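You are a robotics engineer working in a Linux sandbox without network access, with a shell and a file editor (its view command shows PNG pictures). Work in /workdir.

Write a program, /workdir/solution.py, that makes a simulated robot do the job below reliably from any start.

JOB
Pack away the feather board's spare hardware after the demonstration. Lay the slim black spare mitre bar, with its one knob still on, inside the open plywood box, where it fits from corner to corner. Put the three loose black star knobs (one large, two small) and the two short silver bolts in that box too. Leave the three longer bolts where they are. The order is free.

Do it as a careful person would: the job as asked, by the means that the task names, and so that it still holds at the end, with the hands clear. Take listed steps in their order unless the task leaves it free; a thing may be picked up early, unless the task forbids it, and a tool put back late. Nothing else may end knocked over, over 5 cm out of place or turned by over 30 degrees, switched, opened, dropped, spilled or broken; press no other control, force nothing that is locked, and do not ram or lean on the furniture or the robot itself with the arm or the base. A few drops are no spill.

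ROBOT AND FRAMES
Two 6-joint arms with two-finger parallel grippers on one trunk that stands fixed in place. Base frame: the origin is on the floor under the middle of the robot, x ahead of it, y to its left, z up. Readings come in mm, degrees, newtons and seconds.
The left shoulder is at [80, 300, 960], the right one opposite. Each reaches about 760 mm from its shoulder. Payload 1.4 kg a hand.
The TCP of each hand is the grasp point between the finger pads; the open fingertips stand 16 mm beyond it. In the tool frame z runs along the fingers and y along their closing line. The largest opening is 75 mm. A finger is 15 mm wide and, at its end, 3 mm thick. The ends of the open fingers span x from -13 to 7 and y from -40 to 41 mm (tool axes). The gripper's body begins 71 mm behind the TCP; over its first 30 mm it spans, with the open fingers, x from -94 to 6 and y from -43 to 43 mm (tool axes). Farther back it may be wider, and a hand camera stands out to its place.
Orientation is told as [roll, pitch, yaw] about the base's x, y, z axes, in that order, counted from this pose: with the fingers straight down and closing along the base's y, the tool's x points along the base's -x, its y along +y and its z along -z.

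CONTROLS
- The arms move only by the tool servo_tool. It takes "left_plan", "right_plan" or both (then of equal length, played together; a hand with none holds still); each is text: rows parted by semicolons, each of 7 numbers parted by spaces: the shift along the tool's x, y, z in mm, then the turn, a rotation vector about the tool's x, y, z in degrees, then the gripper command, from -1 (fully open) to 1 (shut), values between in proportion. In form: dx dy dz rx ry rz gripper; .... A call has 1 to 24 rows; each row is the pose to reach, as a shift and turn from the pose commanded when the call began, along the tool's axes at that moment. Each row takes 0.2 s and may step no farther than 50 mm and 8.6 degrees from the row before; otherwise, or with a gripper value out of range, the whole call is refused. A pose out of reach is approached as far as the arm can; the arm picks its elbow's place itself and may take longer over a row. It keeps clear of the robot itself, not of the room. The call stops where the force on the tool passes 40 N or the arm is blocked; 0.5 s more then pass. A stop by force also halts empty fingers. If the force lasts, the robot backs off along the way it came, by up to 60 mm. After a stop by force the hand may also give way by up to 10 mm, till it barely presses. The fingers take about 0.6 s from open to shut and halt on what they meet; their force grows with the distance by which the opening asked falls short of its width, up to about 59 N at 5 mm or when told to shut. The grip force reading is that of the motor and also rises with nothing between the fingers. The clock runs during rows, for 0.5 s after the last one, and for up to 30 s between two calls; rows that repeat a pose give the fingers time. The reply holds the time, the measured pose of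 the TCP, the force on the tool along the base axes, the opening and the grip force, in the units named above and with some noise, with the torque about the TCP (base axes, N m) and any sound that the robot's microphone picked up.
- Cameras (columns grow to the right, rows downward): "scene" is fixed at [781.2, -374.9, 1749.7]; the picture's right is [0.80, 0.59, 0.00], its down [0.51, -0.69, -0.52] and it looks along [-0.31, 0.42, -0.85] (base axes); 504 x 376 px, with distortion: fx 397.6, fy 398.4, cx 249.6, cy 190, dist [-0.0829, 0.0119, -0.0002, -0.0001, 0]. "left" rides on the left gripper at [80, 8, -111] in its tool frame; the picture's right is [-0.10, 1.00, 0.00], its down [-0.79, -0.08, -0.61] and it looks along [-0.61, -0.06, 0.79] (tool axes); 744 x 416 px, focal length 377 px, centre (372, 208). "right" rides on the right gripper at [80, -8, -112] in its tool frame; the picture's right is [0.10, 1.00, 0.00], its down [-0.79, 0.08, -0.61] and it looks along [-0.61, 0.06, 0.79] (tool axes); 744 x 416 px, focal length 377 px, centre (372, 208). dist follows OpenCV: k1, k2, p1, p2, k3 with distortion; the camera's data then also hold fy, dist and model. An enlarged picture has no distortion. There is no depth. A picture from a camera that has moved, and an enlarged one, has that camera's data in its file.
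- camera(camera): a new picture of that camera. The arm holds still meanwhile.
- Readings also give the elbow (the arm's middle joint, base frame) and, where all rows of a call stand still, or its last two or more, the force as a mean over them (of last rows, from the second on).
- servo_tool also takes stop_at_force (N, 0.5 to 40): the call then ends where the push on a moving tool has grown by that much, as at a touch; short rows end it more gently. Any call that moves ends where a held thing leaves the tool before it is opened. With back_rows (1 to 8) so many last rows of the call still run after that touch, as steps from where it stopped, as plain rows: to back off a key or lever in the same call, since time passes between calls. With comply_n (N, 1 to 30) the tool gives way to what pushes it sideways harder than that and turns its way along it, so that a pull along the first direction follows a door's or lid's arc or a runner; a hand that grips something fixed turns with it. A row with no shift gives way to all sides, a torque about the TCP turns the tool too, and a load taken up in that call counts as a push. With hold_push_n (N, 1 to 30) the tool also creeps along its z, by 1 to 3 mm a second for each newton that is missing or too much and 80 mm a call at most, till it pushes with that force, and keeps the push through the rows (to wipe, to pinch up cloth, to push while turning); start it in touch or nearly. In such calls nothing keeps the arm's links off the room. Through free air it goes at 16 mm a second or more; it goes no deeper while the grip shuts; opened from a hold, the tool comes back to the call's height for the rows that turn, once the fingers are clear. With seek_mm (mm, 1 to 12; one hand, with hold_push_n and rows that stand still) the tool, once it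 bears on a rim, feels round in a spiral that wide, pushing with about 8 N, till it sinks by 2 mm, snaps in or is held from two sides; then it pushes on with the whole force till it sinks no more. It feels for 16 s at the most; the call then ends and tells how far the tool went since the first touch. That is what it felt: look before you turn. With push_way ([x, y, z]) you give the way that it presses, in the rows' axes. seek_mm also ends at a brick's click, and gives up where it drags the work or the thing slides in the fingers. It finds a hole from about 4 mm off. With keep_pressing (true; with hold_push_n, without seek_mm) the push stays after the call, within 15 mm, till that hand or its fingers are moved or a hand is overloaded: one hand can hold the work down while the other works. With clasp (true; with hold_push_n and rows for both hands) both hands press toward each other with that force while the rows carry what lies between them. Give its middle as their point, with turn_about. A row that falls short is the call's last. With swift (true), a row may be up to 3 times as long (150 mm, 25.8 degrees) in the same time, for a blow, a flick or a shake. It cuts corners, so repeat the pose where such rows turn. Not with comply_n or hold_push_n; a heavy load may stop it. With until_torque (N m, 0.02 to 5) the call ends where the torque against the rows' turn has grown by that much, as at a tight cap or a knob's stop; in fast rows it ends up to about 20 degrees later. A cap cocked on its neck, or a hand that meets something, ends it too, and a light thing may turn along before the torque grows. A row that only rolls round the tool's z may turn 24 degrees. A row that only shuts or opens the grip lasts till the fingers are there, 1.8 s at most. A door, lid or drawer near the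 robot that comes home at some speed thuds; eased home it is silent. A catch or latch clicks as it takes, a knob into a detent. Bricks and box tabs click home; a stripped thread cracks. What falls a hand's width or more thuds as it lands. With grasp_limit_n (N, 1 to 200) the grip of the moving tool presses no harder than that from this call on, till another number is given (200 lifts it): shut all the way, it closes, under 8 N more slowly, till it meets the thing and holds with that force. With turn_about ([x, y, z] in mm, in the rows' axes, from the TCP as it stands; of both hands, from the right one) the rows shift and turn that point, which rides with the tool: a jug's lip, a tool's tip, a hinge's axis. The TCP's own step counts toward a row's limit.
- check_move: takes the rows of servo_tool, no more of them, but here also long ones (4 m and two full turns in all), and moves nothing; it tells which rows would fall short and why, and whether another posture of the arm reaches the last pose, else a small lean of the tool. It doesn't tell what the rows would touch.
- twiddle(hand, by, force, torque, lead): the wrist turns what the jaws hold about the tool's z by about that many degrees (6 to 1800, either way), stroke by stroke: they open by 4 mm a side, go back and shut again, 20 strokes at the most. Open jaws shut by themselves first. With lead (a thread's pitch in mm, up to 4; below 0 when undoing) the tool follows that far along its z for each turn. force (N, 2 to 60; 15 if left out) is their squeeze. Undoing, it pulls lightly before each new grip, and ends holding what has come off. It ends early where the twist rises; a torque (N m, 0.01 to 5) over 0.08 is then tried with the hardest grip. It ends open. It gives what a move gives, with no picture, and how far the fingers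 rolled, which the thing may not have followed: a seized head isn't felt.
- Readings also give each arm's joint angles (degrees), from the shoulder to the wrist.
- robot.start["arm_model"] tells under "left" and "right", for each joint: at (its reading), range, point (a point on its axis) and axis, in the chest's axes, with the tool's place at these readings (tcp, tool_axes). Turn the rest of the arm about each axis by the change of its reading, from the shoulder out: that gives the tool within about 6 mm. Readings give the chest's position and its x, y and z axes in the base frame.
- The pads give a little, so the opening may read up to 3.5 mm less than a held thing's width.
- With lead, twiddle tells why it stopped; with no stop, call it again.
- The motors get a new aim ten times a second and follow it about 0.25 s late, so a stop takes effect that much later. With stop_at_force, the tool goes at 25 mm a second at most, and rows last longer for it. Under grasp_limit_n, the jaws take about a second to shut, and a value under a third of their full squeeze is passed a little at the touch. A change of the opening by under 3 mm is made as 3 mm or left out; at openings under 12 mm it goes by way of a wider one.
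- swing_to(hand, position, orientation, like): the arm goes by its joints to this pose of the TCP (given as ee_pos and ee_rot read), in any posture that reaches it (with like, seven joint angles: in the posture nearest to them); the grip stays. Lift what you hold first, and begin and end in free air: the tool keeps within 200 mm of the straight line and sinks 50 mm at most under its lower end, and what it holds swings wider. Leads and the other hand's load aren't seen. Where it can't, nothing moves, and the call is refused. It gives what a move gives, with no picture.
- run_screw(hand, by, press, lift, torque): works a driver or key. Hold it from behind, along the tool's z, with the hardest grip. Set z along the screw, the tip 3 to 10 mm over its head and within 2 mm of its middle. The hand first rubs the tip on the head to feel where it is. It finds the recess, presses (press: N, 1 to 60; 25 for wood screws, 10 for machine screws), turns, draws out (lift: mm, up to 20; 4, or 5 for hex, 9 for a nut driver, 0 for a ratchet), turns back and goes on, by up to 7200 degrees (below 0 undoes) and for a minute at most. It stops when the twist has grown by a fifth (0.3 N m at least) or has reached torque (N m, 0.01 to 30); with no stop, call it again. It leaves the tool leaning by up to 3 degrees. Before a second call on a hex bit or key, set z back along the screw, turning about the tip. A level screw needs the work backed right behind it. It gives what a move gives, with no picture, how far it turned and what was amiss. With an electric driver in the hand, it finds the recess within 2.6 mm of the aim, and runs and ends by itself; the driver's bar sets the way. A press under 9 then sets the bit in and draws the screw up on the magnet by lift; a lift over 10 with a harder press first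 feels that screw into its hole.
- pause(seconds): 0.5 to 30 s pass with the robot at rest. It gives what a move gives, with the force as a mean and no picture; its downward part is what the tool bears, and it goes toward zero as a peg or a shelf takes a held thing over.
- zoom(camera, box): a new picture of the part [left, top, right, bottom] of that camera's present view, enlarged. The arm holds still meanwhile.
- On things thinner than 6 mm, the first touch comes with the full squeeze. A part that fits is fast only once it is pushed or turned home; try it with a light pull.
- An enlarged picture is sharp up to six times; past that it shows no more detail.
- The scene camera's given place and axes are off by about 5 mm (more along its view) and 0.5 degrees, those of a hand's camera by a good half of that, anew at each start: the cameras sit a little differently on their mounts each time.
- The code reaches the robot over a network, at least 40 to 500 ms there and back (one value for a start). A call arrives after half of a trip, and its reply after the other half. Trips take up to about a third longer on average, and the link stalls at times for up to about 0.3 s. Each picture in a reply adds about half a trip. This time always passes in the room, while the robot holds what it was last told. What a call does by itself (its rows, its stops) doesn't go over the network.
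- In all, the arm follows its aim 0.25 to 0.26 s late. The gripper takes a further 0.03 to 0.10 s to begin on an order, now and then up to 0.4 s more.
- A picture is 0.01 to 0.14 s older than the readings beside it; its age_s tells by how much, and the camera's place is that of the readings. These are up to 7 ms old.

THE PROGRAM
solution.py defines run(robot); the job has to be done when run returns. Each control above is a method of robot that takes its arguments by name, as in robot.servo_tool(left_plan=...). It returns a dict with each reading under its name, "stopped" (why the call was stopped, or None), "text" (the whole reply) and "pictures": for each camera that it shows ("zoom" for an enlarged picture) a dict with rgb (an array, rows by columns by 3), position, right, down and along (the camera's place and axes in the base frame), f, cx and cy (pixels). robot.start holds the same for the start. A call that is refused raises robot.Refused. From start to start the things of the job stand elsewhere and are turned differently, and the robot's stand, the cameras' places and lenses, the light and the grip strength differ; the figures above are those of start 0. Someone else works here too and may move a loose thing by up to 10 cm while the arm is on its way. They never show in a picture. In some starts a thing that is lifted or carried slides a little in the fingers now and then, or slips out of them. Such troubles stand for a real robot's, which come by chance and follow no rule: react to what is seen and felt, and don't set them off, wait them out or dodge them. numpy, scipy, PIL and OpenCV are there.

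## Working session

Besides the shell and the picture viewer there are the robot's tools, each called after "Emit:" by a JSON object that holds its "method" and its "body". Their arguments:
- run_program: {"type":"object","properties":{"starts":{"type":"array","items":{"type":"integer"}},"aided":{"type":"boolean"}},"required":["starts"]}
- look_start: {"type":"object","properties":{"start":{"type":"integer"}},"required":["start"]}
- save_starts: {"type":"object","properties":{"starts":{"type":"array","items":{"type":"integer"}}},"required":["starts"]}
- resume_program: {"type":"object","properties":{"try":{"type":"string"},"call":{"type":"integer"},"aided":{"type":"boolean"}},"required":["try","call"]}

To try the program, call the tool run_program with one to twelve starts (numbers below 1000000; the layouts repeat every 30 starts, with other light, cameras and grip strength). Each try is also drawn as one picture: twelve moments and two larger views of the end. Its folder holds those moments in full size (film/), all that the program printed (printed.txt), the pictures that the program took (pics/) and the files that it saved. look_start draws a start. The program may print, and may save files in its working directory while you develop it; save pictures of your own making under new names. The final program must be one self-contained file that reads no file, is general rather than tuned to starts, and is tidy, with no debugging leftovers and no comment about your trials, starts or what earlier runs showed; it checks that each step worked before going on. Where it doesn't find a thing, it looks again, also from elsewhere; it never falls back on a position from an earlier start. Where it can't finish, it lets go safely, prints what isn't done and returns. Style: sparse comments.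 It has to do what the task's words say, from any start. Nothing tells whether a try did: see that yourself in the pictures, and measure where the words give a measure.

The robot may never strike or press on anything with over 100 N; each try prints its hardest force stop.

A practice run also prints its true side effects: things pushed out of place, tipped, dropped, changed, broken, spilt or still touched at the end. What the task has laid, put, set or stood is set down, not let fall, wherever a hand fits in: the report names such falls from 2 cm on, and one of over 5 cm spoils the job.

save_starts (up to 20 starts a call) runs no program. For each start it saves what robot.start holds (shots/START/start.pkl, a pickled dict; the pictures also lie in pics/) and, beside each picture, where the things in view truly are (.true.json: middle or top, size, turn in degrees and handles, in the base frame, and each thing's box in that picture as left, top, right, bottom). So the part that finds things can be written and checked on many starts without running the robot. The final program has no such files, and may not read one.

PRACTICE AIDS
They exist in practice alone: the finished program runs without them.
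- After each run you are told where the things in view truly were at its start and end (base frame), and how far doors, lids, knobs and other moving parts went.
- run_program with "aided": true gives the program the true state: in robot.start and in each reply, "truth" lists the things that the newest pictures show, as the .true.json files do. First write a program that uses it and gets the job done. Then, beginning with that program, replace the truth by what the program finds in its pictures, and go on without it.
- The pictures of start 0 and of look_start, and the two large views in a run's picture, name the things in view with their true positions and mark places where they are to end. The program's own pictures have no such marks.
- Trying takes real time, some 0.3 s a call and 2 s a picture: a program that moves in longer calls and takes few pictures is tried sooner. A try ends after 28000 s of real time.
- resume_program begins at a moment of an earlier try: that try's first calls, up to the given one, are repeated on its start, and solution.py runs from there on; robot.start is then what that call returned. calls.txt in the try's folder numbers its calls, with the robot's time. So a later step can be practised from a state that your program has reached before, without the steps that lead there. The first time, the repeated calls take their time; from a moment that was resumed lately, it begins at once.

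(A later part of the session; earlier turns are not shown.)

```bash
cd /workdir && cat src/bb_find.py
```

```text
# ---------------------------------------------------------------- finding things

RIM_EDGES = rectangle_edges((BOX_INNER, 1), (BOX_OUTER, -1))
LOBES = [(88 + x, 88 + x, y, y, 9, 25, 41) for x, y in circle(17.5, count=5)]
BAR_SOLIDS = SHAPES['bar'][:1] + [(88, 88, 0, 0, 20, 25, 41), (88, 88, 0, 0, 10, 9, 25)] + LOBES


def around(place, reach):
    return place[0] - reach, place[0] + reach, place[1] - reach, place[1] + reach


def search_box(views, area):
    """Likely poses of the rim: a pale ring with plywood inside."""
    plan = Plan(views, RIM_Z, area, 2.0)
    ridge = np.minimum(cv2.morphologyEx(np.log(plan.rgb[..., 2] + 12), cv2.MORPH_TOPHAT, square(9)), 0.5) * plan.free
    wood = np.clip(warmth(plan.rgb), 0, 0.35) * plan.free

    def score(yaw):
        return (plan.mean(ridge, [centred(BOX_OUTER), centred(BOX_INNER)], yaw)
                + plan.mean(wood, [centred(np.subtract(BOX_INNER, 5))], yaw))

    return [pose for _, pose in plan.peaks(score, np.arange(0, 180, 2.0), 40, 0.15, 2)]


def align_box(view, box, spread, pivot):
    """Coarse fit of the rim in a view whose camera pose is uncertain."""
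    rgb = view.smooth(0.8)
    width = int(np.clip(20 / view.grain(box[:3, 3]), 9, 45))
    ridge = cv2.morphologyEx(np.log(rgb[..., 2] + 12), cv2.MORPH_TOPHAT, square(width))
    by_wood = cv2.dilate(cv2.erode((warmth(rgb) > 0.3).astype(np.uint8), square(3)), square(width))
    pale = (ridge > 0.3) & (by_wood > 0) & (rgb[..., 0] > 120) & (rgb[..., 0] >= rgb[..., 2])
    distance = cv2.distanceTransform((~pale).astype(np.uint8), cv2.DIST_L2, 3)
    points = sides(np.add(BOX_INNER, BOX_OUTER) / 2, 14)[0]
    random, steps = np.random.default_rng(0), np.zeros((1, 6))
    for scale, cap in ((1, 40), (0.4, 25), (0.2, 14), (0.1, 8), (0.05, 5), (0.025, 4)):
        steps = steps[np.arange(6000) % len(steps)] + scale * np.array(spread) * random.normal(size=(6000, 6))
        pixels = view.project(carry(nudged(box, steps, pivot), points))
        miss = np.where(view.lookup(view.free, pixels) > 0, np.minimum(view.lookup(distance, pixels) / cap, 1), 0.55)
        steps = steps[np.argsort(miss.mean(1) + 0.004 * ((steps / spread) ** 2).sum(1))[:60]]
    return nudged(box, steps[0], pivot)


def fit_box(view, box, spread, pivot):
    return fit_edges([(view, view.smooth(0.7)[..., 1:].mean(-1))], RIM_EDGES, box, spread, pivot, (6, 4, 3))


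def find_panel(view, area):
    plan = Plan([view], PANEL_Z, area, 4.0)
    red = np.clip(plan.rgb[..., 0] - plan.rgb[..., 2], 0, 40)

    def score(yaw):
        inside, share = plan.seen_mean(red, [centred(PANEL_HALF)], yaw)
        outside = plan.seen_mean(red, [centred(PANEL_HALF), centred(np.add(PANEL_HALF, 24))], yaw)[0]
        return (inside - outside) * np.minimum(share / 0.4, 1)

    for _, pose in plan.peaks(score, np.arange(-90, 90, 2.0), 50, 5, 1):
        rgb = view.smooth(0.9)
        fit = fit_edges([(view, rgb[..., 0] - rgb[..., 2])], rectangle_edges((PANEL_HALF, -1)), pose,
                        (15, 15, 0.1, 0.01, 0.01, 3), pose[:3, 3], (5, 3))
        return Body('panel', levelled(fit.pose, PANEL_Z))


def brass_map(plan):
    """How much each place looks like a knob's brass insert in its black head."""
    light = lightness(plan.rgb)
    centre = plan.mean(light, [circle(4.2)])
    ring = plan.stencil([circle(13), circle(8)])
    brightest = cv2.dilate(plan.blurred(light, 1.6), (ring > ring.max() / 2).astype(np.uint8))
    contrast = np.minimum(centre - plan.mean(light, [circle(12), circle(6.5)]), centre - brightest + 0.45)
    colour = plan.blurred(plan.rgb, 1.5)
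    golden = (warmth(colour) > 0.15) & (colour[..., 1] > 0.68 * colour[..., 0]) | (colour[..., 1] > 0.9 * plan.rgb.max())
    return contrast * golden * plan.free


def find_board(views, area):
    """The tall feather board: a black body with two knobs on top."""
    wide, plan = views[0], Plan(views, BOARD_Z, area, 1.0)
    light, brass, rated = lightness(wide.rgb), brass_map(plan), []
    brass_near = cv2.dilate(brass, square(5))
    for _, spot in plan.peaks(lambda _: brass, [0], 20, 0.45, 12):
        for yaw, along in zip(*grid(np.arange(-12, 13, 1.5), (0, -200))):
            board = Body('tall board', flat(*spot[:3, 3], yaw) @ frame((along, 0, 0)))
            inside = wide.shadow(board.blocks())
            if inside.sum() > 1000:
                beside = cv2.dilate(inside, square(9)) - inside
                knobs = plan.sample(brass_near, carry(board.pose, np.array([[0.0, 0, 0], [200, 0, 0]])))
                rated.append((light[beside > 0].mean() - light[inside > 0].mean() - light[inside > 0].std()
                              + 0.2 * knobs.clip(0, 0.8).sum() - 0.012 * abs(yaw) + 0.0001 * along, board))
    if rated:
        return max(rated, key=lambda pair: pair[0])[1]


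def knob_edges(kind):
    """Pairs of points just within and without a knob's outline and the holes in its lobes."""
    count, mean, swell, ring, first = (5, 24, 2.6, 17, 0) if kind == 'large knob' else (4, 19.2, -2.3, 13.3, 45)
    radius = mean + swell * np.cos(count * np.linspace(0, 2 * np.pi, 60, endpoint=False))
    holes = circle(ring, count=count) @ turn('z', first)[:2, :2].T
    return [at_height(np.vstack([circle(radius + out, count=60)] + [circle(4.6 + out, *at, 10) for at in holes]), 0)
            for out in (-1.2, 1.2)]


def find_knobs(views, z, area):
    plan = Plan(views, z + 28.5, area, 0.8)
    brass, light, found = brass_map(plan), lightness(plan.rgb), []
    for value, spot in plan.peaks(lambda _: brass, [0], 30, 0.55):
        poses, rated = flat(*spot[:2, 3], z, np.arange(0, 90, 2.0)), []
        for kind in ('large knob', 'small knob'):
            within, without = (plan.sample(light, carry(poses, points)) for points in knob_edges(kind))
            step = without - within
            match = np.minimum(np.abs(step), 0.3).mean(1) + 0.5 * np.clip(step, -0.3, 0.3).mean(1)
            rated.append((match.max(), Body(kind, poses[match.argmax()])))
        found.append((value, max(rated, key=lambda pair: pair[0])[1]))
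    return found


def fit_bar(views, pose, spread, pivot):
    sights = [(view, 60 * lightness(view.smooth(0.8))) for view in views]
    reaches = np.clip(np.array([9, 5, 2.5, 1.5]) / views[0].grain(pose[:3, 3]), 3, 24)
    return fit_edges(sights, silhouette_edges(BAR_SOLIDS), pose, spread, pivot, reaches)


def find_bars(views, z, area):
    plan = Plan(views, z + 8, area, 2.0)
    light = lightness(plan.rgb)

    def score(yaw):
        bar, share = plan.seen_mean(light, [rectangle(-100, 100, -7, 7)], yaw)
        beside = [plan.seen_mean(light, [rectangle(-60, 60, y, y + 6)], yaw)[0] for y in (-23, 17)]
        return np.minimum(np.minimum(*beside) - bar, 1.5) * np.minimum(share / 0.5, 1)

    found = []
    for _, line in plan.peaks(score, np.arange(0, 180, 2.0), 90, 0.25, 4):
        poses = [levelled(line, z) @ flat(along, 0, 0, yaw) for along, yaw in zip(*grid(np.arange(-60, 61, 5), (0, 180)))]
        view = max(views, key=lambda view: view.sees(carry(line, at_height(rectangle(-110, 110, -9, 9, 9), 0))).sum())
        pose = max(poses, key=lambda pose: darkness(view, Body('bar', pose, BAR_SOLIDS)))
        fit = fit_bar([view], pose, (10, 5, 0.1, 0.01, 0.01, 3), pose[:3, 3])
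        if fit.count > 60 and fit.share > 0.8:
            found.append((fit.share, Body('bar', levelled(fit.pose, z))))
    return found


def darkness(view, body):
    """How much darker the picture is within the body's outline than around it."""
    inside = view.shadow(body.blocks())
    beside = cv2.dilate(inside, square(2 * int(5 / view.grain(body.place)) + 3)) - inside
    inner, outer = (lightness(view.rgb[mask * view.free > 0]) for mask in (inside, beside))
    return outer.mean() - inner.mean() if min(len(inner), len(outer)) > 20 else 0.0


def bolt_score(plan, half):
    """For each yaw a map: a narrow ridge of this half length with a head, and none beyond its ends."""
    colours = np.log(plan.blurred(plan.rgb, 0.6) + 20)
    light, tint = colours.mean(-1), 2 * (colours[..., 0] - colours[..., 2])
    slopes = np.array([np.gradient(image, plan.step) for image in (light, tint)])
    steep = np.hypot(slopes[:, 0], slopes[:, 1]) + 1e-6
    edge = np.tanh(steep / 0.07) * (plan.free & (warmth(plan.rgb) < 0.3) & (plan.blurred(plan.rgb.mean(-1), 3) > 50))
    busy, hidden = plan.mean(edge.max(0), [circle(2.3)]), plan.mean(~plan.free, [circle(4)])

    def score(yaw):
        spin = turn('z', yaw)[:2, :2].astype(np.float32)

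        def at(image, x, y=0):
            return np.roll(image, np.rint(spin @ [-x, -y] / plan.step).astype(int), (1, 0))

        facing = (slopes[:, 1] * spin[0, 1] + slopes[:, 0] * spin[1, 1]) / steep
        across = edge * facing * np.square(np.square(facing))
        flanks = plan.mean(np.dstack([*across, *-across]).clip(0), [rectangle(-4, 4, -5, 5)], yaw)
        ridge = 3 * np.maximum(np.minimum(flanks[..., 0], flanks[..., 2]), np.minimum(flanks[..., 1], flanks[..., 3]))
        beyond = np.maximum(ridge, 0.6 * hidden)
        shank = [at(ridge, x) for x in np.linspace(5 - half, half - 9, int(half / 5))]
        return (0.4 * (np.min(shank, 0) + np.mean(shank, 0)) + 0.3 * np.minimum(at(busy, half - 3, 5), at(busy, half - 3, -5))
                - 0.7 * np.maximum(at(beyond, half + 7), at(beyond, -half - 7))
                - 0.08 * sum(at(busy, x, y) for x in (5 - half, -2) for y in (-8.5, 8.5)))

    return score


def find_bolts(views, z, area):
    plan, found = Plan(views, z + 4.5, np.add(area, (-30, 30, -30, 30)), 1.0), []
    within = np.pad(np.ones(np.subtract(plan.free.shape, 60), np.float32), 30)
    for kind, half, bonus in (('short bolt', 17, 0), ('long bolt', 29, 0.25)):
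        score = bolt_score(plan, half)
        for _, rough in plan.peaks(lambda yaw: score(yaw) * within, np.arange(0, 360, 12.0), 12, 0.35, 5):
            near = Plan(views, z + 4.5, around(rough[:3, 3], half + 22), 0.6)
            finer, close = bolt_score(near, half), np.linalg.norm(near.points - rough[:3, 3], axis=-1) < 7
            yaws = yaw_of(rough) + np.add(*grid(np.arange(-9, 10, 3), (0, 180)))
            for value, pose in near.peaks(lambda yaw: finer(yaw) * close, yaws, 14, 0.4, 1):
                found.append((value + bonus, Body(kind, levelled(pose, z))))
    return distinct(found)


def distinct(found):
    """Rated bodies, best first, without those that lie on better ones."""
    kept = []
    for value, body in sorted(found, key=lambda pair: -pair[0]):
        core = carry(body.pose, np.array([[x, 0, 4.0] for x in (-8, 0, 8)]))
        if all(other.gap(core[None])[0] > 2 for _, other in kept):
            kept.append((value, body))
    return kept
```

```bash
cd /workdir && cat src/c_arm.py src/d_plan.py
```

```text
# ---------------------------------------------------------------- the arms

class Trouble(Exception):
    """A step did not go as planned."""


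class Arm:
    """Postures q are joint readings plus calibrated offsets; poses are true ones."""

    ELBOW_STRAIGHT = 19.0

    def __init__(self, robot, side):
        self.robot, self.side = robot, side
        self.chain = Chain(robot.start['arm_model'][side], robot.start['chest position'])
        self.shoulder = self.chain.points[0]
        self.limits = self.chain.limits + [2.5, -2.5]
        self.limits[2, 0] = self.ELBOW_STRAIGHT
        self.offsets, self.sag, self.play = np.zeros((3, 6))
        self.friction = np.array([0.2, 0.65, 0.4, 0.35, 0.25, 0.3])
        self.base, self.trim = np.eye(4), np.eye(4)
        self.width, self.load, self.calibrated = WIDEST, None, False
        self.read(robot.start)
        self.aim, self.way = self.angles, np.array([0.0, 0, 1])
        self.eye = View(robot.start['pictures'][side], inverse(self.chain.pose(self.angles))).without(hand_blocks(WIDEST), 7)

    def read(self, reply):
        self.angles = np.array(reply[self.side + '_joint angles'], float)[self.chain.joints]
        self.opening = reply[self.side + '_opening']

    @property
    def q(self):
        return self.angles + self.offsets

    @property
    def pose(self):
        return self.pose_at(self.q)

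    def pose_at(self, q):
        return self.trim @ self.chain.pose(q)

    def bearing(self, point):
        """Distance and heading of a point from the shoulder."""
        x, y = np.moveaxis(np.asarray(point)[..., :2] - self.shoulder[:2], -1, 0)
        return np.hypot(x, y), np.degrees(np.arctan2(y, x))

    def postures(self, poses, seed=None):
        """Postures for poses, and how many degrees each has to spare (below 0: out of reach)."""
        if seed is None:
            seed = np.tile([0.0, 50, 65, 50, 90, 0], (len(poses), 1))
            seed[:, 0] = self.bearing(poses[:, :3, 3])[1] * self.chain.axes[0, 2]
        q, solved = self.chain.solve(inverse(self.trim) @ poses, seed)
        spare = np.minimum(q - self.offsets - self.limits[:, 0], self.limits[:, 1] - q + self.offsets).min(1)
        return q, np.where(solved, spare, -30.0)

    def cloud(self, q, opening, load=None, step=6):
        """Points on the hand and its load for each posture."""
        links = self.trim @ self.chain.links(q)
        shut, parting = hand_cloud(step)
        tool = links[:, 5] @ self.chain.tool
        parts = [carry(tool, shut + parting * np.reshape(opening, (-1, 1, 1))),
                 carry(links[:, 4] @ self.chain.tool, WRIST_MOTOR)]
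        if load is not None:
            parts.append(carry(tool @ load.pose, load.cloud(step + 1)))
        return np.concatenate(parts, 1).astype(np.float32)

    def follow(self, path, width=None, touching=False):
        """Play postures as rows, leading each joint by its sag and friction, which are learnt on the way."""
        self.width = self.width if width is None else width
        for first in range(0, len(path), 22):
            last, before, aims = self.q, self.angles, []
            for q in path[first:first + 22]:
                self.play = np.clip(self.play + (q - last) / 0.15, -1, 1)
                aims.append(q - self.offsets + self.sag + self.friction * self.play)
                last = q
            self.send(aims)
            slack = self.aim - self.angles
            if not touching:
                sliding = (np.abs(self.play) > 0.99) & (np.abs(self.angles - before) > 0.15)
                surprise = slack - self.sag - np.where(sliding, self.friction * self.play,
                                                       np.clip(slack - self.sag, -self.friction, self.friction))
                self.sag += 0.45 * surprise
                self.friction = np.clip(self.friction + 0.2 * surprise * self.play * sliding, 0.1, 1.2)
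            self.play = np.clip((slack - self.sag) / self.friction, -1, 1)

    def send(self, aims):
        rows = difference(inverse(self.chain.pose(self.aim)) @ self.chain.pose(np.array(aims)), np.eye(4))
        grip = 1 - 2 * self.width / WIDEST
        plan = '; '.join(' '.join(f'{value:.3f}' for value in (*row, grip)) for row in rows)
        reply = self.robot.servo_tool(**{self.side + '_plan': plan})
        self.read(reply)
        self.aim = aims[-1]
        if reply['stopped'] or 'out of reach' in reply['text']:
            self.aim, self.play = self.angles + self.sag, np.zeros(6)
            raise Trouble(f"the {self.side} arm stopped: {reply['stopped'] or 'out of reach'}")

    def set_fingers(self, width):
        self.width = width
        self.send([self.aim] * 3)

    def sweep(self, waypoints, stride, width=None):
        """Go through postures along straight lines in joint space."""
        path, last = [], self.q
        for q in waypoints:
            steps = self.chain.pose(np.linspace(last, q, 13))
            steps = np.linalg.norm(difference(steps[1:], steps[:-1]).reshape(-1, 2, 3), axis=2)
            count = int(np.ceil(12 * (steps / [stride, 5.5]).max() + 1e-3))
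            path.extend(np.linspace(last, q, count + 1)[1:])
            last = q
        self.follow(path, width)

    def glide(self, goal, stride=12.0, width=None, touching=False):
        """Move the tool in a straight line."""
        start = self.pose
        way = difference(goal, start)
        count = int(np.ceil(max(np.linalg.norm(way[:3]) / stride, np.linalg.norm(way[3:]) / 4, 1)))
        path, spare = self.postures(nudged(start, np.linspace(0, way, count + 1)[1:], start[:3, 3]), self.q)
        if spare.min() < -2:
            raise Trouble(f'the {self.side} arm cannot reach')
        self.follow(path, width, touching)

    def settle(self, goal, within=2.2, stride=12.0, width=None):
        self.glide(goal, stride, width)
        for _ in range(2):
            if np.linalg.norm(difference(goal, self.pose)[:3]) > within:
                self.glide(goal)

    def touch(self, goal, depth):
        """Feel downward from the goal by at most depth; tells whether something bears the hand."""
        for sunk in np.arange(4, depth + 0.1, 4):
            below, before = shifted(goal, [0, 0, -sunk]), self.pose[2, 3]
            self.glide(below, 4.0, touching=True)
            lag, sank = self.pose[2, 3] - below[2, 3], before - self.pose[2, 3]
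            note('   touch', lag, sank)
            if lag > 7.5 or lag > 4.5 and sank < 1:
                return True
        return False

    def relax(self):
        """Stop pressing, without moving."""
        self.play = np.zeros(6)
        self.send([self.angles + self.sag])

    def look(self):
        picture = self.robot.camera(camera=self.side)['pictures'][self.side]
        view = View(picture, self.pose @ inverse(self.chain.pose(self.angles)))
        return view.without([carry(self.pose, block) for block in hand_blocks(self.opening)], 7)

    def calibrate(self, sightings):
        """Fit joint offsets and a shift to pairs of joint readings and true tool poses."""
        angles, poses = map(np.array, zip(*sightings))

        def misfit(x):
            error = difference(shifted(self.chain.pose(angles + x[:6]), x[6:]), poses)
            return np.r_[(error / [2, 2, 2, 0.3, 0.3, 0.3]).ravel(), x[:6] / 2, x[6:] / [5, 5, 2]]

        x = least_squares(misfit, np.zeros(9), loss='soft_l1', f_scale=1.5).x
        self.offsets, self.base, self.trim = x[:6], frame(x[6:]), frame(x[6:])


# ---------------------------------------------------------------- planning

# For each kind: where along it and how high it is gripped, the fingertips' height, the range of
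# widths that it reads between the fingers, and the period of its equivalent headings.
Hold = namedtuple('Hold', 'along height tips widths period')
HOLDS = {
    'bar': Hold(16, 5, 1.0, (14, 23), 360),
    'large knob': Hold(0, 23, 12.0, (38, 57), 36),
    'small knob': Hold(0, 21, 11.0, (28, 47), 90),
    'short bolt': Hold(-4, 4, 0.3, (3, 14.5), 180),
}
Move = namedtuple('Move', 'pose way opening cost')


def optimise(cost, low, high, count=500, rounds=4):
    """Random search, narrowing in on the best samples."""
    low, high = np.array(low, float), np.array(high, float)
    random = np.random.default_rng(1)
    samples = random.uniform(low, high, (3 * count, len(low)))
    for spread in 0.14 * 0.55 ** np.arange(rounds):
        costs = cost(*samples.T)
        best = samples[np.argsort(costs)[:20]]
        samples = best[np.arange(count) % 20] + spread * (high - low) * random.normal(size=(count, len(low)))
        samples = np.clip(np.vstack([best, samples]), low, high)
    return best[0], costs.min()


def crowding(clouds, bodies):
    """Cost of coming near bodies; touching the job's own things matters less."""
    costs = 0
    for body in bodies:
        gap = body.gap(clouds)
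        weight, scale = (14, 2.5) if body.kind in HOLDS else (45, 3.5)
        costs = costs + weight * np.exp(-gap.clip(0) / scale) - 25 * gap.clip(None, 0)
    return costs


def way_out(poses, slant):
    """Shift for each mm of height gained, between straight up and back along the fingers."""
    back = poses[..., :3, 2] / poses[..., 2:3, 2]
    return np.asarray(slant)[..., None] * back * [1, 1, 0] + [0, 0, 1]


def effort(arm, poses, ways, rises, openings, bodies, load=None):
    """Cost of reaching the poses from above, along the ways."""
    q, spare = arm.postures(poses)
    spare = np.minimum(spare, arm.postures(shifted(poses, ways * np.reshape(rises, (-1, 1))), q)[1])
    costs = np.where(spare > 0, 12 * np.exp(-np.abs(spare) / 3), 5000 - spare)
    able = spare > 0
    if able.any():
        cloud = arm.cloud(q[able], np.broadcast_to(openings, able.shape)[able], load)
        lift = (ways * np.reshape(rises, (-1, 1)))[able, None].astype(np.float32)
        costs[able] += crowding(np.concatenate([cloud + part * lift for part in (0, 0.2, 0.4, 0.65, 1)], 1), bodies)
    return costs


def natural_lean(arm, point):
    return float(np.interp(arm.bearing(point)[0], [440, 520, 590, 640], [14, 24, 36, 45]))


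def grasp_pose(thing, rotation, opening, along=None):
    """The pose that has the thing between the pads and the lower fingertip at its height."""
    hold = HOLDS[thing.kind]
    spot = carry(thing.pose, np.array([[hold.along if along is None else along, 0, hold.height]]))[0]
    z = (thing.place[2] + hold.tips + 16 * -rotation[..., 2, 2] + 6 * np.abs(rotation[..., 2, 0])
         + (opening / 2 + 2) * np.abs(rotation[..., 2, 1]))
    root, slope = rotation @ np.array([-7.0, 0, 0]), rotation @ np.array([0.44, 0, 1])
    pad = root + slope * ((spot[2] - z - root[..., 2]) / slope[..., 2])[..., None]
    return frame(np.concatenate([spot[:2] - pad[..., :2], np.asarray(z)[..., None]], -1), rotation)


def plan_grasp(arm, thing, bodies, wanted_lean):
    hold = HOLDS[thing.kind]
    toward = arm.bearing(thing.place)[1]
    square = yaw_of(thing.pose) + {'bar': 180, 'large knob': 90}.get(thing.kind, 0)
    twist, level = {'bar': (0, 0.35), 'short bolt': (15, 0.06)}.get(thing.kind, (180, 0.04))

    def build(heading, lean, sway, slant, slack):
        askew = wrap(toward + heading - square, hold.period)
        heading = toward + heading - askew + np.clip(askew, -twist, twist)
        opening = np.minimum(hold.widths[1] + slack, WIDEST)
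        poses = grasp_pose(thing, attitude(heading, lean, sway), opening)
        return poses, way_out(poses, slant), opening, np.abs(wrap(heading - square, hold.period))

    def cost(heading, lean, sway, slant, slack):
        poses, ways, opening, askew = build(heading, lean, sway, slant, slack)
        return (effort(arm, poses, ways, HOVER_Z - poses[:, 2, 3], opening, bodies + [thing])
                + level * (6 * np.abs(lean - wanted_lean) + sway ** 2)
                + 0.006 * askew ** 2 + 4 * (1 - slant) + 6 * np.exp(-slack / 7) + 0.02 * np.abs(heading))

    best, least = optimise(cost, [-130, -10, -32, 0, 0], [130, 48, 32, 1, 22], 250)
    return Move(*build(*best)[:3], least)


def held_pose(thing, grasp):
    """Where a thing sits in the fingers once they have shut on it and squared it."""
    x_axis, y_axis, z_axis = grasp[:3, :3].T
    heading, lean = np.degrees(np.arctan2(-y_axis[0], y_axis[1])), np.degrees(np.arctan2(-x_axis[2], -z_axis[2]))
    square = yaw_of(thing.pose)
    if thing.kind != 'large knob':
        square += wrap(heading - square, min(HOLDS[thing.kind].period, 180))
    settled = Body(thing.kind, flat(*thing.place, square))
    return inverse(grasp_pose(settled, attitude(heading, lean), 0)) @ settled.pose


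def plan_placing(arm, box, bodies, more):
    """A pose that sets the arm's load down in the box, sparing room if more knobs are to come."""
    load = arm.load
    opening = min(arm.opening + 10, WIDEST)
    lean_now = np.degrees(np.arctan2(-load.pose[0, 2], -load.pose[2, 2]))
    lowest = np.vstack([carry(load.pose, load.cloud()), finger_slice(16, opening, 1), finger_slice(16, opening, -1)])
    toward = arm.bearing(box.place)[1]
    room = np.c_[tuple(grid(np.arange(-60, 61, 5), np.arange(-45, 46, 5)))]
    spots = carry(box.pose, at_height(room, FLOOR_Z + 10 - RIM_Z))[:, None]
    room = room[np.min([body.gap(spots) for body in bodies], 0) > 13]
    hog = {'bar': 0, 'short bolt': 38}.get(load.kind, 60)
    # Limits of x, y, heading, tilt, slant and height, and what tilt costs.
    reach, tilt, slant, above, level = {'bar': ((15, 15), 8, 0, 0, 0.5),
                                        'short bolt': ((85, 68), 35, 1, 12, 0.008)}.get(load.kind, ((78, 60), 18, 1, 0, 0.06))

    def build(x, y, heading, lean, sway, slant, above):
        rotation = attitude(toward + heading, lean_now + lean, sway)
        position = np.stack([x, y, 0 * x], -1) @ box.pose[:3, :3].T + box.place - rotation @ load.place
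        position[..., 2] = FLOOR_Z + above - (rotation[..., 2, :] @ lowest.T).min(-1)
        poses = frame(position, rotation)
        return poses, way_out(poses, slant)

    def cost(x, y, heading, lean, sway, slant, above):
        poses, ways = build(x, y, heading, lean, sway, slant, above)
        outside = (np.abs(carry(inverse(box.pose) @ poses, lowest)[..., :2]) - BOX_INNER).max((1, 2)).clip(0)
        taken = ((hog - np.hypot(x[:, None] - room[:, 0], y[:, None] - room[:, 1])) / 20).clip(0, 1).sum(1)
        return (effort(arm, poses, ways, RIM_Z + 14 - FLOOR_Z - above, opening, bodies, load) + 100 * outside
                + level * lean ** 2 + min(level, 0.08) * sway ** 2 + 0.01 * np.abs(heading) + 2 * slant
                + 1.2 * above + 0.12 * taken * more)

    high = np.array([*reach, 75, tilt, tilt, slant, above])
    best, least = optimise(cost, high * [-1, -1, -1, -1, -1, 0, 0], high, 400, 6)
    return Move(*build(*best), opening, least)


def plan_route(arm, goal, bodies, opening, near_edge):
    """Postures that lead to the goal posture clear of the bodies, low and over the table."""
    start, ends = arm.q, arm.pose_at(np.array([arm.q, goal]))
    shares = np.linspace(0, 1, 9)[1:, None, None]

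    def legs(postures):
        q = np.concatenate([a + shares * (b - a) for a, b in zip(postures, postures[1:])]).swapaxes(0, 1)
        cloud = arm.cloud(q.reshape(-1, 6), opening, arm.load, 12)
        gaps = np.min([body.gap(cloud, 40.0) for body in bodies], 0).reshape(len(q), -1)
        places = arm.pose_at(q.reshape(-1, 6))[:, :3, 3].reshape(len(q), -1, 3)
        outside = (near_edge + 25 - places[..., 0].min(1)).clip(0) * (arm.load is not None)
        length = np.linalg.norm(np.diff(places, axis=1), axis=2).sum(1)
        return gaps, 0.01 * length + 0.03 * (places[..., 2].max(1) - HOVER_Z).clip(0) + 0.2 * outside

    def detours(*samples):
        postures, spares = [np.tile(start, (len(samples[0]), 1))], []
        for share, back, up in (samples[:3], samples[3:]):
            poses = arm.pose_at(start + share[:, None] * (goal - start))
            inward = unit((arm.shoulder - poses[:, :3, 3]) * [1, 1, 0])
            q, spare = arm.postures(shifted(poses, inward * back[:, None] + np.outer(up, [0, 0, 1])),
                                    start + share[:, None] * (goal - start))
            postures.append(q)
            spares.append(spare)
        return postures + [np.tile(goal, (len(samples[0]), 1))], np.min(spares, 0)

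    def cost(*samples):
        postures, spare = detours(*samples)
        gaps, costs = legs(postures)
        return costs + 30 * np.exp(-gaps.clip(-15) / 7).sum(1) + np.where(spare > 0, 0, 5000 - spare)

    direct = legs([start[None], goal[None]])[0][0]
    if direct[:-1].min() >= min(22, direct[-1]):
        return [goal]
    best = optimise(cost, [0, 0, 0, 0.5, 0, 0], [0.5, 230, 110, 1, 230, 110], 50)[0]
    postures, spare = detours(*best[:, None])
    if spare[0] < 0 or legs(postures)[0].min() < min(3, direct[0] - 1, direct[-1] - 1):
        raise Trouble(f'no free way for the {arm.side} arm')
    return [q[0] for q in postures[1:]]


def plan_view(arm, points, bodies, height, heading=0.0):
    """A pose at this height from which the hand's camera sees the points, from about the heading."""
    middle = points.mean(0)
    toward = arm.bearing(middle)[1]

    def build(turned, lean, back, aside):
        position = np.einsum('...ab,...b->...a', turn('z', toward + turned), np.stack([-back, aside, 0 * back], -1))
        return frame(position + [*middle[:2], height], attitude(toward + turned, lean))

    def cost(turned, lean, back, aside):
        poses = build(turned, lean, back, aside)
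        q, spare = arm.postures(poses)
        cloud = arm.cloud(q, WIDEST, arm.load, 12)
        gap = np.min([body.gap(cloud, 60.0) for body in bodies], 0)
        return (150 * np.exp(-gap.clip(-20) / 12) - 100 * arm.eye.sees(carry(inverse(poses), points)).mean(1)
                + 0.3 * np.abs(turned - heading) + 0.08 * np.abs(back) + 0.05 * np.abs(aside)
                + np.where(spare > 0, 20 * np.exp(-np.abs(spare) / 4), 5000 - spare))

    best, least = optimise(cost, [-70, -10, -40, -50], [70, 50, 300, 50], 150)
    if least > 20:
        raise Trouble(f'the {arm.side} camera finds no place to look from')
    return build(*best)
```

```bash
cd /workdir && cat src/e_job.py
```

```text
# ---------------------------------------------------------------- the room

WANTED = ['bar', 'large knob', 'small knob', 'small knob', 'short bolt', 'short bolt']
FINDERS = {'bar': (find_bars, 8), 'knob': (find_knobs, 28), 'bolt': (find_bolts, 4)}
IN_REACH = (330, 800, -480, 520)


def family(kind):
    return kind.split()[-1]


def over(body, height):
    """The parts of a body above a height: those that can hide something lying there."""
    blocks = [np.vstack(body.blocks())] if body.kind == 'box' and height is not None else body.blocks()
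    return [np.maximum(block, [-np.inf, -np.inf, height]) for block in blocks if block[:, 2].max() > height]


class Room:
    """What is known of the table. Packed things have their poses in the box's frame."""

    def __init__(self):
        self.box = self.board = self.panel = None
        self.loose, self.packed, self.long_bolts = [], [], []

    @property
    def area(self):
        x, y = self.board.place[:2]
        return x - 132, x + 160, y - 185, self.panel.place[1] + PANEL_HALF[1] + 30

    def contents(self):
        return [Body(thing.kind, self.box.pose @ thing.pose, thing.solids) for thing in self.packed]

    def missing(self):
        return list((Counter(WANTED) - Counter(thing.kind for thing in self.packed)).elements())

    def bodies(self, but=None):
        """Everything that stands up from the table, with the rip fence and the far boards as blocks."""
        x, y = self.board.place[:2]
        fence = self.panel.place[1] + PANEL_HALF[1] + 45
        far = Body('furniture', np.eye(4), [(x - 220, x + 600, fence, fence + 300, 0, TABLE_Z, 965),
                                            (x + 170, x + 600, y + 40, y + 330, 0, TABLE_Z, 990)])
        return [body for body in [far, self.board, self.box] + self.long_bolts + self.loose + self.contents()
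                if body is not but]

    def level(self, points):
        """Height of what lies under the points."""
        in_box, on_panel = ((np.abs(carry(inverse(body.pose), np.atleast_2d(points))[:, :2]) < half).all(1)
                            for body, half in ((self.box, BOX_OUTER), (self.panel, np.add(PANEL_HALF, 4))))
        return np.where(in_box, FLOOR_Z, np.where(on_panel, PANEL_Z, TABLE_Z))

    def find(self, what, views, area, known, levels=(PANEL_Z, TABLE_Z)):
        """Rated things of a family within the area, apart from the known bodies."""
        finder, height = FINDERS[what]
        area = np.clip(area, *np.reshape(self.area, (2, 2)).repeat(2, 0).T) if FLOOR_Z not in levels else area
        spots = at_height(np.c_[tuple(grid(np.arange(*area[:2], 10), np.arange(*area[2:], 10)))], 0)
        found = []
        for z in levels:
            here = spots[self.level(spots) == z]
            if len(here):
                hiding = known + [self.board, self.panel] + [body for _, body in found]
                blocks = [block for body in hiding for block in over(body, z + height)]
                blocks += self.box.blocks() if z == FLOOR_Z else over(self.box, z + height)
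                bounds = np.c_[here.min(0) - 10, here.max(0) + 10][:2].ravel()
                found += [(value, body) for value, body in finder([view.without(blocks, 3) for view in views], z, bounds)
                          if self.level(body.place)[0] == z]
        return sorted(found, key=lambda pair: -pair[0])

    def notice(self, what, views):
        """Add loose things of a family that the views show and that are not known yet."""
        for value, body in self.find(what, views, self.area, self.loose + self.long_bolts):
            if body.kind == 'long bolt':
                if value > 0.88 and len(self.long_bolts) < 3:
                    self.long_bolts.append(body)
            elif sum(other.kind == body.kind for other in self.loose) < self.missing().count(body.kind):
                if body.kind != 'short bolt' or value > 0.5:
                    self.loose.append(body)


def best_rim(view, box, spread, pivot, rough=False):
    """Fit the rim near its last pose; if it is not there, wherever it has got to."""
    fits = [fit_box(view, align_box(view, box, spread, pivot) if rough else box, spread, pivot)]
    if fits[0].share < 0.8:
        for pose in [box] + search_box([view], around(box[:3, 3], 240)):
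            pose = pose @ flat(0, 0, 0, 180 * round(yaw_of(inverse(pose) @ box) / 180))
            fits.append(fit_box(view, align_box(view, pose, np.maximum(spread, (7, 7, 4, 1, 1, 2)), pivot), spread, pivot))
    return max(fits, key=lambda fit: fit.share * fit.count)


# ---------------------------------------------------------------- the job

class Job:
    def __init__(self, robot):
        self.robot, self.room = robot, Room()
        self.arms = [Arm(robot, side) for side in ('left', 'right')]
        self.busy, self.scene_error = None, np.eye(4)

    # ---- getting about

    def parking(self, arm):
        side = np.sign(arm.shoulder[1])
        return frame((250, 430 * side, 1030), attitude(30 * side, 10))

    def rise(self, arm):
        height = arm.pose[2, 3]
        if height < HOVER_Z - 8:
            arm.glide(shifted(arm.pose, arm.way * (HOVER_Z - height)))
        arm.trim = arm.base

    def travel(self, arm, pose, width=None):
        if self.busy not in (None, arm):
            self.park()
        self.busy = arm
        q, spare = arm.postures(pose[None])
        if spare[0] < -1:
            raise Trouble(f'the {arm.side} arm cannot reach')
        bodies = self.room.bodies() + [self.room.panel]
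        opening = arm.opening if width is None else max(width, arm.opening)
        arm.sweep(plan_route(arm, q[0], bodies, opening, self.room.area[0]), 28 if arm.load is None else 18, width)

    def park(self):
        if self.busy:
            self.rise(self.busy)
            self.travel(self.busy, self.parking(self.busy))
            self.busy = None

    def look_at(self, arm, points, height, heading=0.0):
        self.travel(arm, plan_view(arm, points, self.room.bodies(), height, heading), None if arm.load else WIDEST)
        return arm.look()

    # ---- looking

    def scene(self):
        return View(self.robot.camera(camera='scene')['pictures']['scene'], self.scene_error)

    def enlarge(self, wide, area):
        """The wide view, and enlarged pieces of it that cover the area with the same brightness."""
        pixels = wide.project(at_height(np.c_[tuple(grid(np.arange(*area[:2], 12), np.arange(*area[2:], 12)))], PANEL_Z))
        pixels, size, views = pixels[((pixels >= 0) & (pixels < wide.size)).all(1)], wide.size // 3, [wide]
        low, high = pixels.min(0) - 6, pixels.max(0) + 6
        counts = np.ceil((high - low - 16) / (size - 16)).astype(int).clip(1)
        for corner in zip(*grid(*map(np.linspace, low, high - size, counts))):
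            left, top = corner = np.clip(corner, 0, wide.size - size).astype(int)
            if ((pixels > corner + 8) & (pixels < corner + size - 8)).all(1).sum() > 6:
                reply = self.robot.zoom(camera='scene', box=[int(v) for v in (*corner, *(corner + size))])
                piece = View(reply['pictures']['zoom'], self.scene_error)
                piece.rgb *= np.median(wide.rgb[top:top + size[1], left:left + size[0]]) / np.median(piece.rgb)
                views.append(piece)
        return views

    def first_survey(self):
        room, wide = self.room, self.scene()
        spread = (20, 20, 20, 0.4, 0.4, 3)
        fits = [fit_box(wide, pose, spread, pose[:3, 3]) for pose in search_box([wide], IN_REACH)]
        fit = max(fits, key=lambda fit: fit.share, default=None)
        if fit is None or fit.share < 0.4:
            raise Trouble('the box is not to be seen')
        ray = fit.pose[:3, 3] - wide.pose[:3, 3]
        self.scene_error = frame(ray * (RIM_Z - fit.pose[2, 3]) / ray[2]) @ self.scene_error
        wide.pose = shifted(wide.pose, ray * (RIM_Z - fit.pose[2, 3]) / ray[2])
        room.box = Body('box', levelled(shifted(fit.pose, ray * (RIM_Z - fit.pose[2, 3]) / ray[2]), RIM_Z))
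        views = self.enlarge(wide, (370, 740, -440, 480))
        room.board = find_board(views, (400, 900, -450, 0))
        if room.board is None:
            raise Trouble('the tall feather board is not to be seen')
        room.panel = find_panel(wide.without(over(room.box, PANEL_Z) + room.board.blocks()), (300, 1000, -100, 600))
        if room.panel is None:
            raise Trouble('the panel is not to be seen')
        room.notice('bar', [wide])
        room.notice('knob', views)
        room.notice('bolt', views)

    def calibrate(self, arm):
        """Learn the arm's reading errors from views of the box's rim."""
        sightings = []
        for height, heading in ((1100, 0), (1030, 25), (1060, -25), (1010, 0), (1130, 10)):
            rim = carry(self.room.box.pose, sides(BOX_OUTER, 8)[0])
            view = self.look_at(arm, rim, height, heading)
            spread = (4, 4, 4, 1, 1, 1) if sightings else (9, 9, 9, 3, 3, 3)
            fit = best_rim(view, self.room.box.pose, spread, arm.pose[:3, 3], True)
            if self.check_box():
                sightings = []
            elif fit.share > 0.8 and fit.count > 100:
                sightings.append((arm.angles, self.room.box.pose @ inverse(fit.pose) @ arm.pose))
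                note('cal', arm.side, arm.pose[:3, 3], fit.share, fit.count, difference(sightings[-1][1], arm.pose))
                arm.calibrate(sightings)
                if len(sightings) == 3:
                    break
        if not sightings:
            raise Trouble(f'the {arm.side} camera does not find the box')
        arm.calibrated = True

    def move_box(self, seen):
        """Take over a seen pose of the box if it differs by more than the cameras do."""
        box = self.room.box
        moved = apart(seen, box.pose) > 13 or abs(yaw_of(inverse(box.pose) @ seen)) > 4
        if moved:
            note('box moved', box.place, seen[:3, 3])
            box.pose = levelled(seen, RIM_Z)
        return moved

    def check_box(self):
        """Follow the box with the scene camera; tells whether it has moved."""
        box = self.room.box.pose
        fit = best_rim(self.scene(), box, (5, 5, 0.3, 0.1, 0.1, 2), box[:3, 3])
        return fit.share > 0.5 and self.move_box(fit.pose)

    def sight_box(self, arm, view):
        """Set the arm's pose right by the rim as its camera sees it; tells whether the box has moved."""
        if arm.load:
            view = view.without(Body('', arm.pose @ arm.load.pose, arm.load.solids).blocks(), 8)
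        fit = best_rim(view, self.room.box.pose, (4, 4, 4, 1, 1, 1), arm.pose[:3, 3])
        note('rim', fit.share, fit.count, difference(self.room.box.pose @ inverse(fit.pose) @ arm.pose, arm.pose))
        if fit.share < 0.7 or fit.count < 50:
            raise Trouble('the box is not where it was')
        moved = self.move_box(fit.pose)
        arm.trim = self.room.box.pose @ inverse(fit.pose) @ arm.trim
        return moved

    def spot(self, view, thing, reach):
        """The thing of this family that the view shows nearest to where it was."""
        room = self.room
        known = [body for body in room.loose + room.long_bolts if body is not thing]
        if thing.kind == 'bar':
            view = view.without([block for body in known + [room.box] for block in over(body, thing.place[2] + 8)])
            fit = fit_bar([view], thing.pose, (6, 6, 0.5, 0.2, 0.2, 3), thing.place)
            note('bar fit', fit.share, fit.count)
            if fit.share > 0.7 and fit.count > 60:
                return Body('bar', levelled(fit.pose, thing.place[2]))
            reach += 110
        found = room.find(family(thing.kind), [view], around(thing.place, reach), known,
                          (PANEL_Z, TABLE_Z) if reach > 40 else (thing.place[2],))
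        note('found', [(round(value, 2), body.kind, body.place.round()) for value, body in found])
        found = [(value - apart(body.pose, thing.pose) / 200, body) for value, body in found if body.kind in HOLDS]
        return max(found, key=lambda pair: pair[0], default=(0, None))[1]

    def inspect(self, arm, thing):
        """Look at a thing from near by, and around it if it is gone."""
        for height, heading, reach in ((110, 0, 35), (190, 0, 130), (170, 30, 130), (170, -30, 130)):
            view = self.look_at(arm, thing.place + prism(circle(0.7 * reach), 0, 30), thing.place[2] + height, heading)
            seen = self.spot(view, thing, reach)
            if seen:
                thing.__dict__.update(seen.__dict__)
                return
        self.room.loose.remove(thing)
        raise Trouble(f'the {thing.kind} is not where it was seen')

    def search(self, kind):
        """Look for a thing of this kind: with the scene camera, then over the table with the hands' cameras."""
        room = self.room
        x0, x1, y0, y1 = room.area
        for heading in (0, 30, -30):
            for y in (y0 + 90, y1 - 130, y0 + 230, y1 - 300):
                arm = self.ready(self.arms[int(y < room.box.place[1])])
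                patch = at_height(np.c_[tuple(grid(np.linspace(x0, x0 + 170, 5), np.linspace(y - 90, y + 90, 5)))], PANEL_Z)
                room.notice(family(kind), [self.look_at(arm, patch, 1085, heading)])
                if any(thing.kind == kind for thing in room.loose):
                    return
        raise Trouble(f'no {kind} is to be seen')

    def ready(self, arm):
        if not arm.calibrated:
            self.calibrate(arm)
        return arm

    # ---- handling

    def lower(self, arm, goal, step):
        """Go down to the goal a step at a time; tells whether it got there unhindered."""
        start = arm.pose
        count = int(np.ceil(np.linalg.norm(goal[:3, 3] - start[:3, 3]) / step))
        for share in np.linspace(0, 1, count + 1)[1:]:
            below = nudged(start, share * difference(goal, start), start[:3, 3])
            arm.glide(below, 6.0, touching=True)
            note('   lower', difference(arm.pose, below)[:3])
            if arm.pose[2, 3] - below[2, 3] > 8:
                return False
        return True

    def aim(self, arm, thing, pose, opening):
        """The grasp pose, set right by another look at the thing."""
        seen = self.spot(arm.look(), thing, 25)
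        if seen is None and thing.kind == 'short bolt':
            return pose
        if seen is None:
            raise Trouble(f'the {thing.kind} has moved')
        period = min(HOLDS[thing.kind].period, 180)
        turned, moved = wrap(yaw_of(seen.pose) - yaw_of(thing.pose), period), apart(seen.pose, thing.pose)
        note('aim', seen.place - thing.place, turned, check(self, seen))
        thing.pose = flat(*seen.place, yaw_of(thing.pose) + turned * (thing.kind != 'short bolt'))
        if moved > 18 or abs(turned) > 25:
            raise Trouble(f'the {thing.kind} has moved')
        return grasp_pose(thing, turn('z', turned * (thing.kind == 'bar')) @ pose[:3, :3], opening)

    def pick(self, arm, thing):
        room, hold = self.room, HOLDS[thing.kind]
        lean = natural_lean(arm, room.box.place)
        if thing.kind == 'bar':
            lean = max(lean, natural_lean(arm, thing.place))
        elif thing.kind == 'short bolt':
            lean = max(lean - 20, 12)
        pose, way, opening, cost = plan_grasp(arm, thing, room.bodies(thing) + [room.panel] * int(thing.place[2] < PANEL_Z), lean)
        note('grasp', thing.kind, check(self, thing), 'cost', round(cost), angles_of(pose), opening)
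        if cost > 400:
            raise Trouble(f'the {arm.side} hand cannot get at the {thing.kind}')
        self.travel(arm, shifted(pose, way * (HOVER_Z - pose[2, 3])), opening)
        arm.way = way
        arm.settle(shifted(pose, 32 * way), 3)
        pose = self.aim(arm, thing, pose, opening)
        arm.settle(shifted(pose, 30 * way))
        if family(thing.kind) == 'knob':
            if not self.lower(arm, pose, 16):
                raise Trouble(f'the fingers meet something at the {thing.kind}')
            arm.settle(pose, 2.5)
        else:
            self.lower(arm, shifted(pose, 3 * way), 15)
            if not arm.touch(pose, 24) or arm.pose[2, 3] > pose[2, 3] + 12:
                raise Trouble(f'the fingers do not get down beside the {thing.kind}')
            arm.relax()
            note('touched', difference(arm.pose, pose))
            arm.trim = shifted(arm.trim, [0, 0, pose[2, 3] - hold.tips - arm.pose[2, 3]])
        sink = (opening - hold.widths[0]) / 2 * abs(pose[2, 1])
        arm.glide(shifted(arm.pose, [0, 0, -sink]), width=0, touching=True)
        arm.set_fingers(0)
        note('gripped', arm.opening, difference(arm.pose, pose))
        if not hold.widths[0] <= arm.opening <= hold.widths[1]:
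            arm.set_fingers(opening)
            raise Trouble(f'the fingers missed the {thing.kind}')
        arm.load = Body(thing.kind, held_pose(thing, arm.pose))
        arm.look()
        room.loose.remove(thing)
        arm.glide(shifted(arm.pose, 12 * way), 4)
        self.rise(arm)

    def place(self, arm):
        room, kind = self.room, arm.load.kind
        more = sum(family(other) == 'knob' for other in room.missing()) > 1 and kind != 'bar'
        for _ in range(3):
            pose, way, opening, cost = plan_placing(arm, room.box, room.bodies() + [room.panel], more)
            note('placing', kind, 'cost', round(cost), angles_of(pose), (inverse(room.box.pose) @ pose @ arm.load.pose)[:3, 3])
            if cost > 600:
                raise Trouble(f'the {arm.side} hand finds no room for the {kind}')
            self.travel(arm, shifted(pose, way * (HOVER_Z - pose[2, 3])))
            arm.way = way
            if not self.sight_box(arm, arm.look()):
                break
        arm.settle(shifted(pose, way * (RIM_Z + 8 - FLOOR_Z)), 2)
        if self.sight_box(arm, arm.look()):
            raise Trouble('the box has moved')
        arm.settle(shifted(pose, way * (RIM_Z + 6 - FLOOR_Z)))
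        if self.lower(arm, shifted(pose, 3 * way), 16):
            arm.touch(pose, 4 if kind == 'short bolt' else 16)
        note('down', difference(arm.pose, pose))
        if arm.pose[2, 3] > pose[2, 3] + 16:
            raise Trouble(f'the {kind} does not go down into the box')
        arm.relax()
        resting = levelled(arm.pose @ arm.load.pose, FLOOR_Z)
        arm.set_fingers(opening)
        room.packed.append(Body(kind, inverse(room.box.pose) @ resting))
        arm.load = None
        self.rise(arm)
        arm.look()
        note('placed', check(self, Body(kind, resting)))

    def work(self):
        room = self.room
        for arm in self.arms:
            arm.glide(shifted(arm.pose, [0, 0, 95]), 25)
            arm.sweep(arm.postures(self.parking(arm)[None])[0], 32)
        self.first_survey()
        note('box', check(self, room.box), 'board', room.board.place, yaw_of(room.board.pose), 'panel', room.panel.place)
        for body in room.loose + room.long_bolts:
            note('  ', body.kind, check(self, body))
        troubles = 0
        while room.missing() and troubles < 4:
            try:
                if not (self.busy and self.busy.load):
                    kind = room.missing()[0]
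                    if not any(thing.kind == kind for thing in room.loose):
                        self.search(kind)
                    thing = max((thing for thing in room.loose if thing.kind == kind), key=lambda thing: thing.place[1])
                    arm = self.ready(self.arms[int(thing.place[1] < room.box.place[1])])
                    self.inspect(arm, thing)
                    self.check_box()
                    self.pick(arm, thing)
                self.place(self.busy)
            except Trouble as trouble:
                note('TROUBLE', trouble)
                troubles += 1
                arm = self.busy
                if arm.load and arm.opening < HOLDS[arm.load.kind].widths[0]:
                    arm.load = None
                self.rise(arm)
                self.check_box()
        self.park()
```

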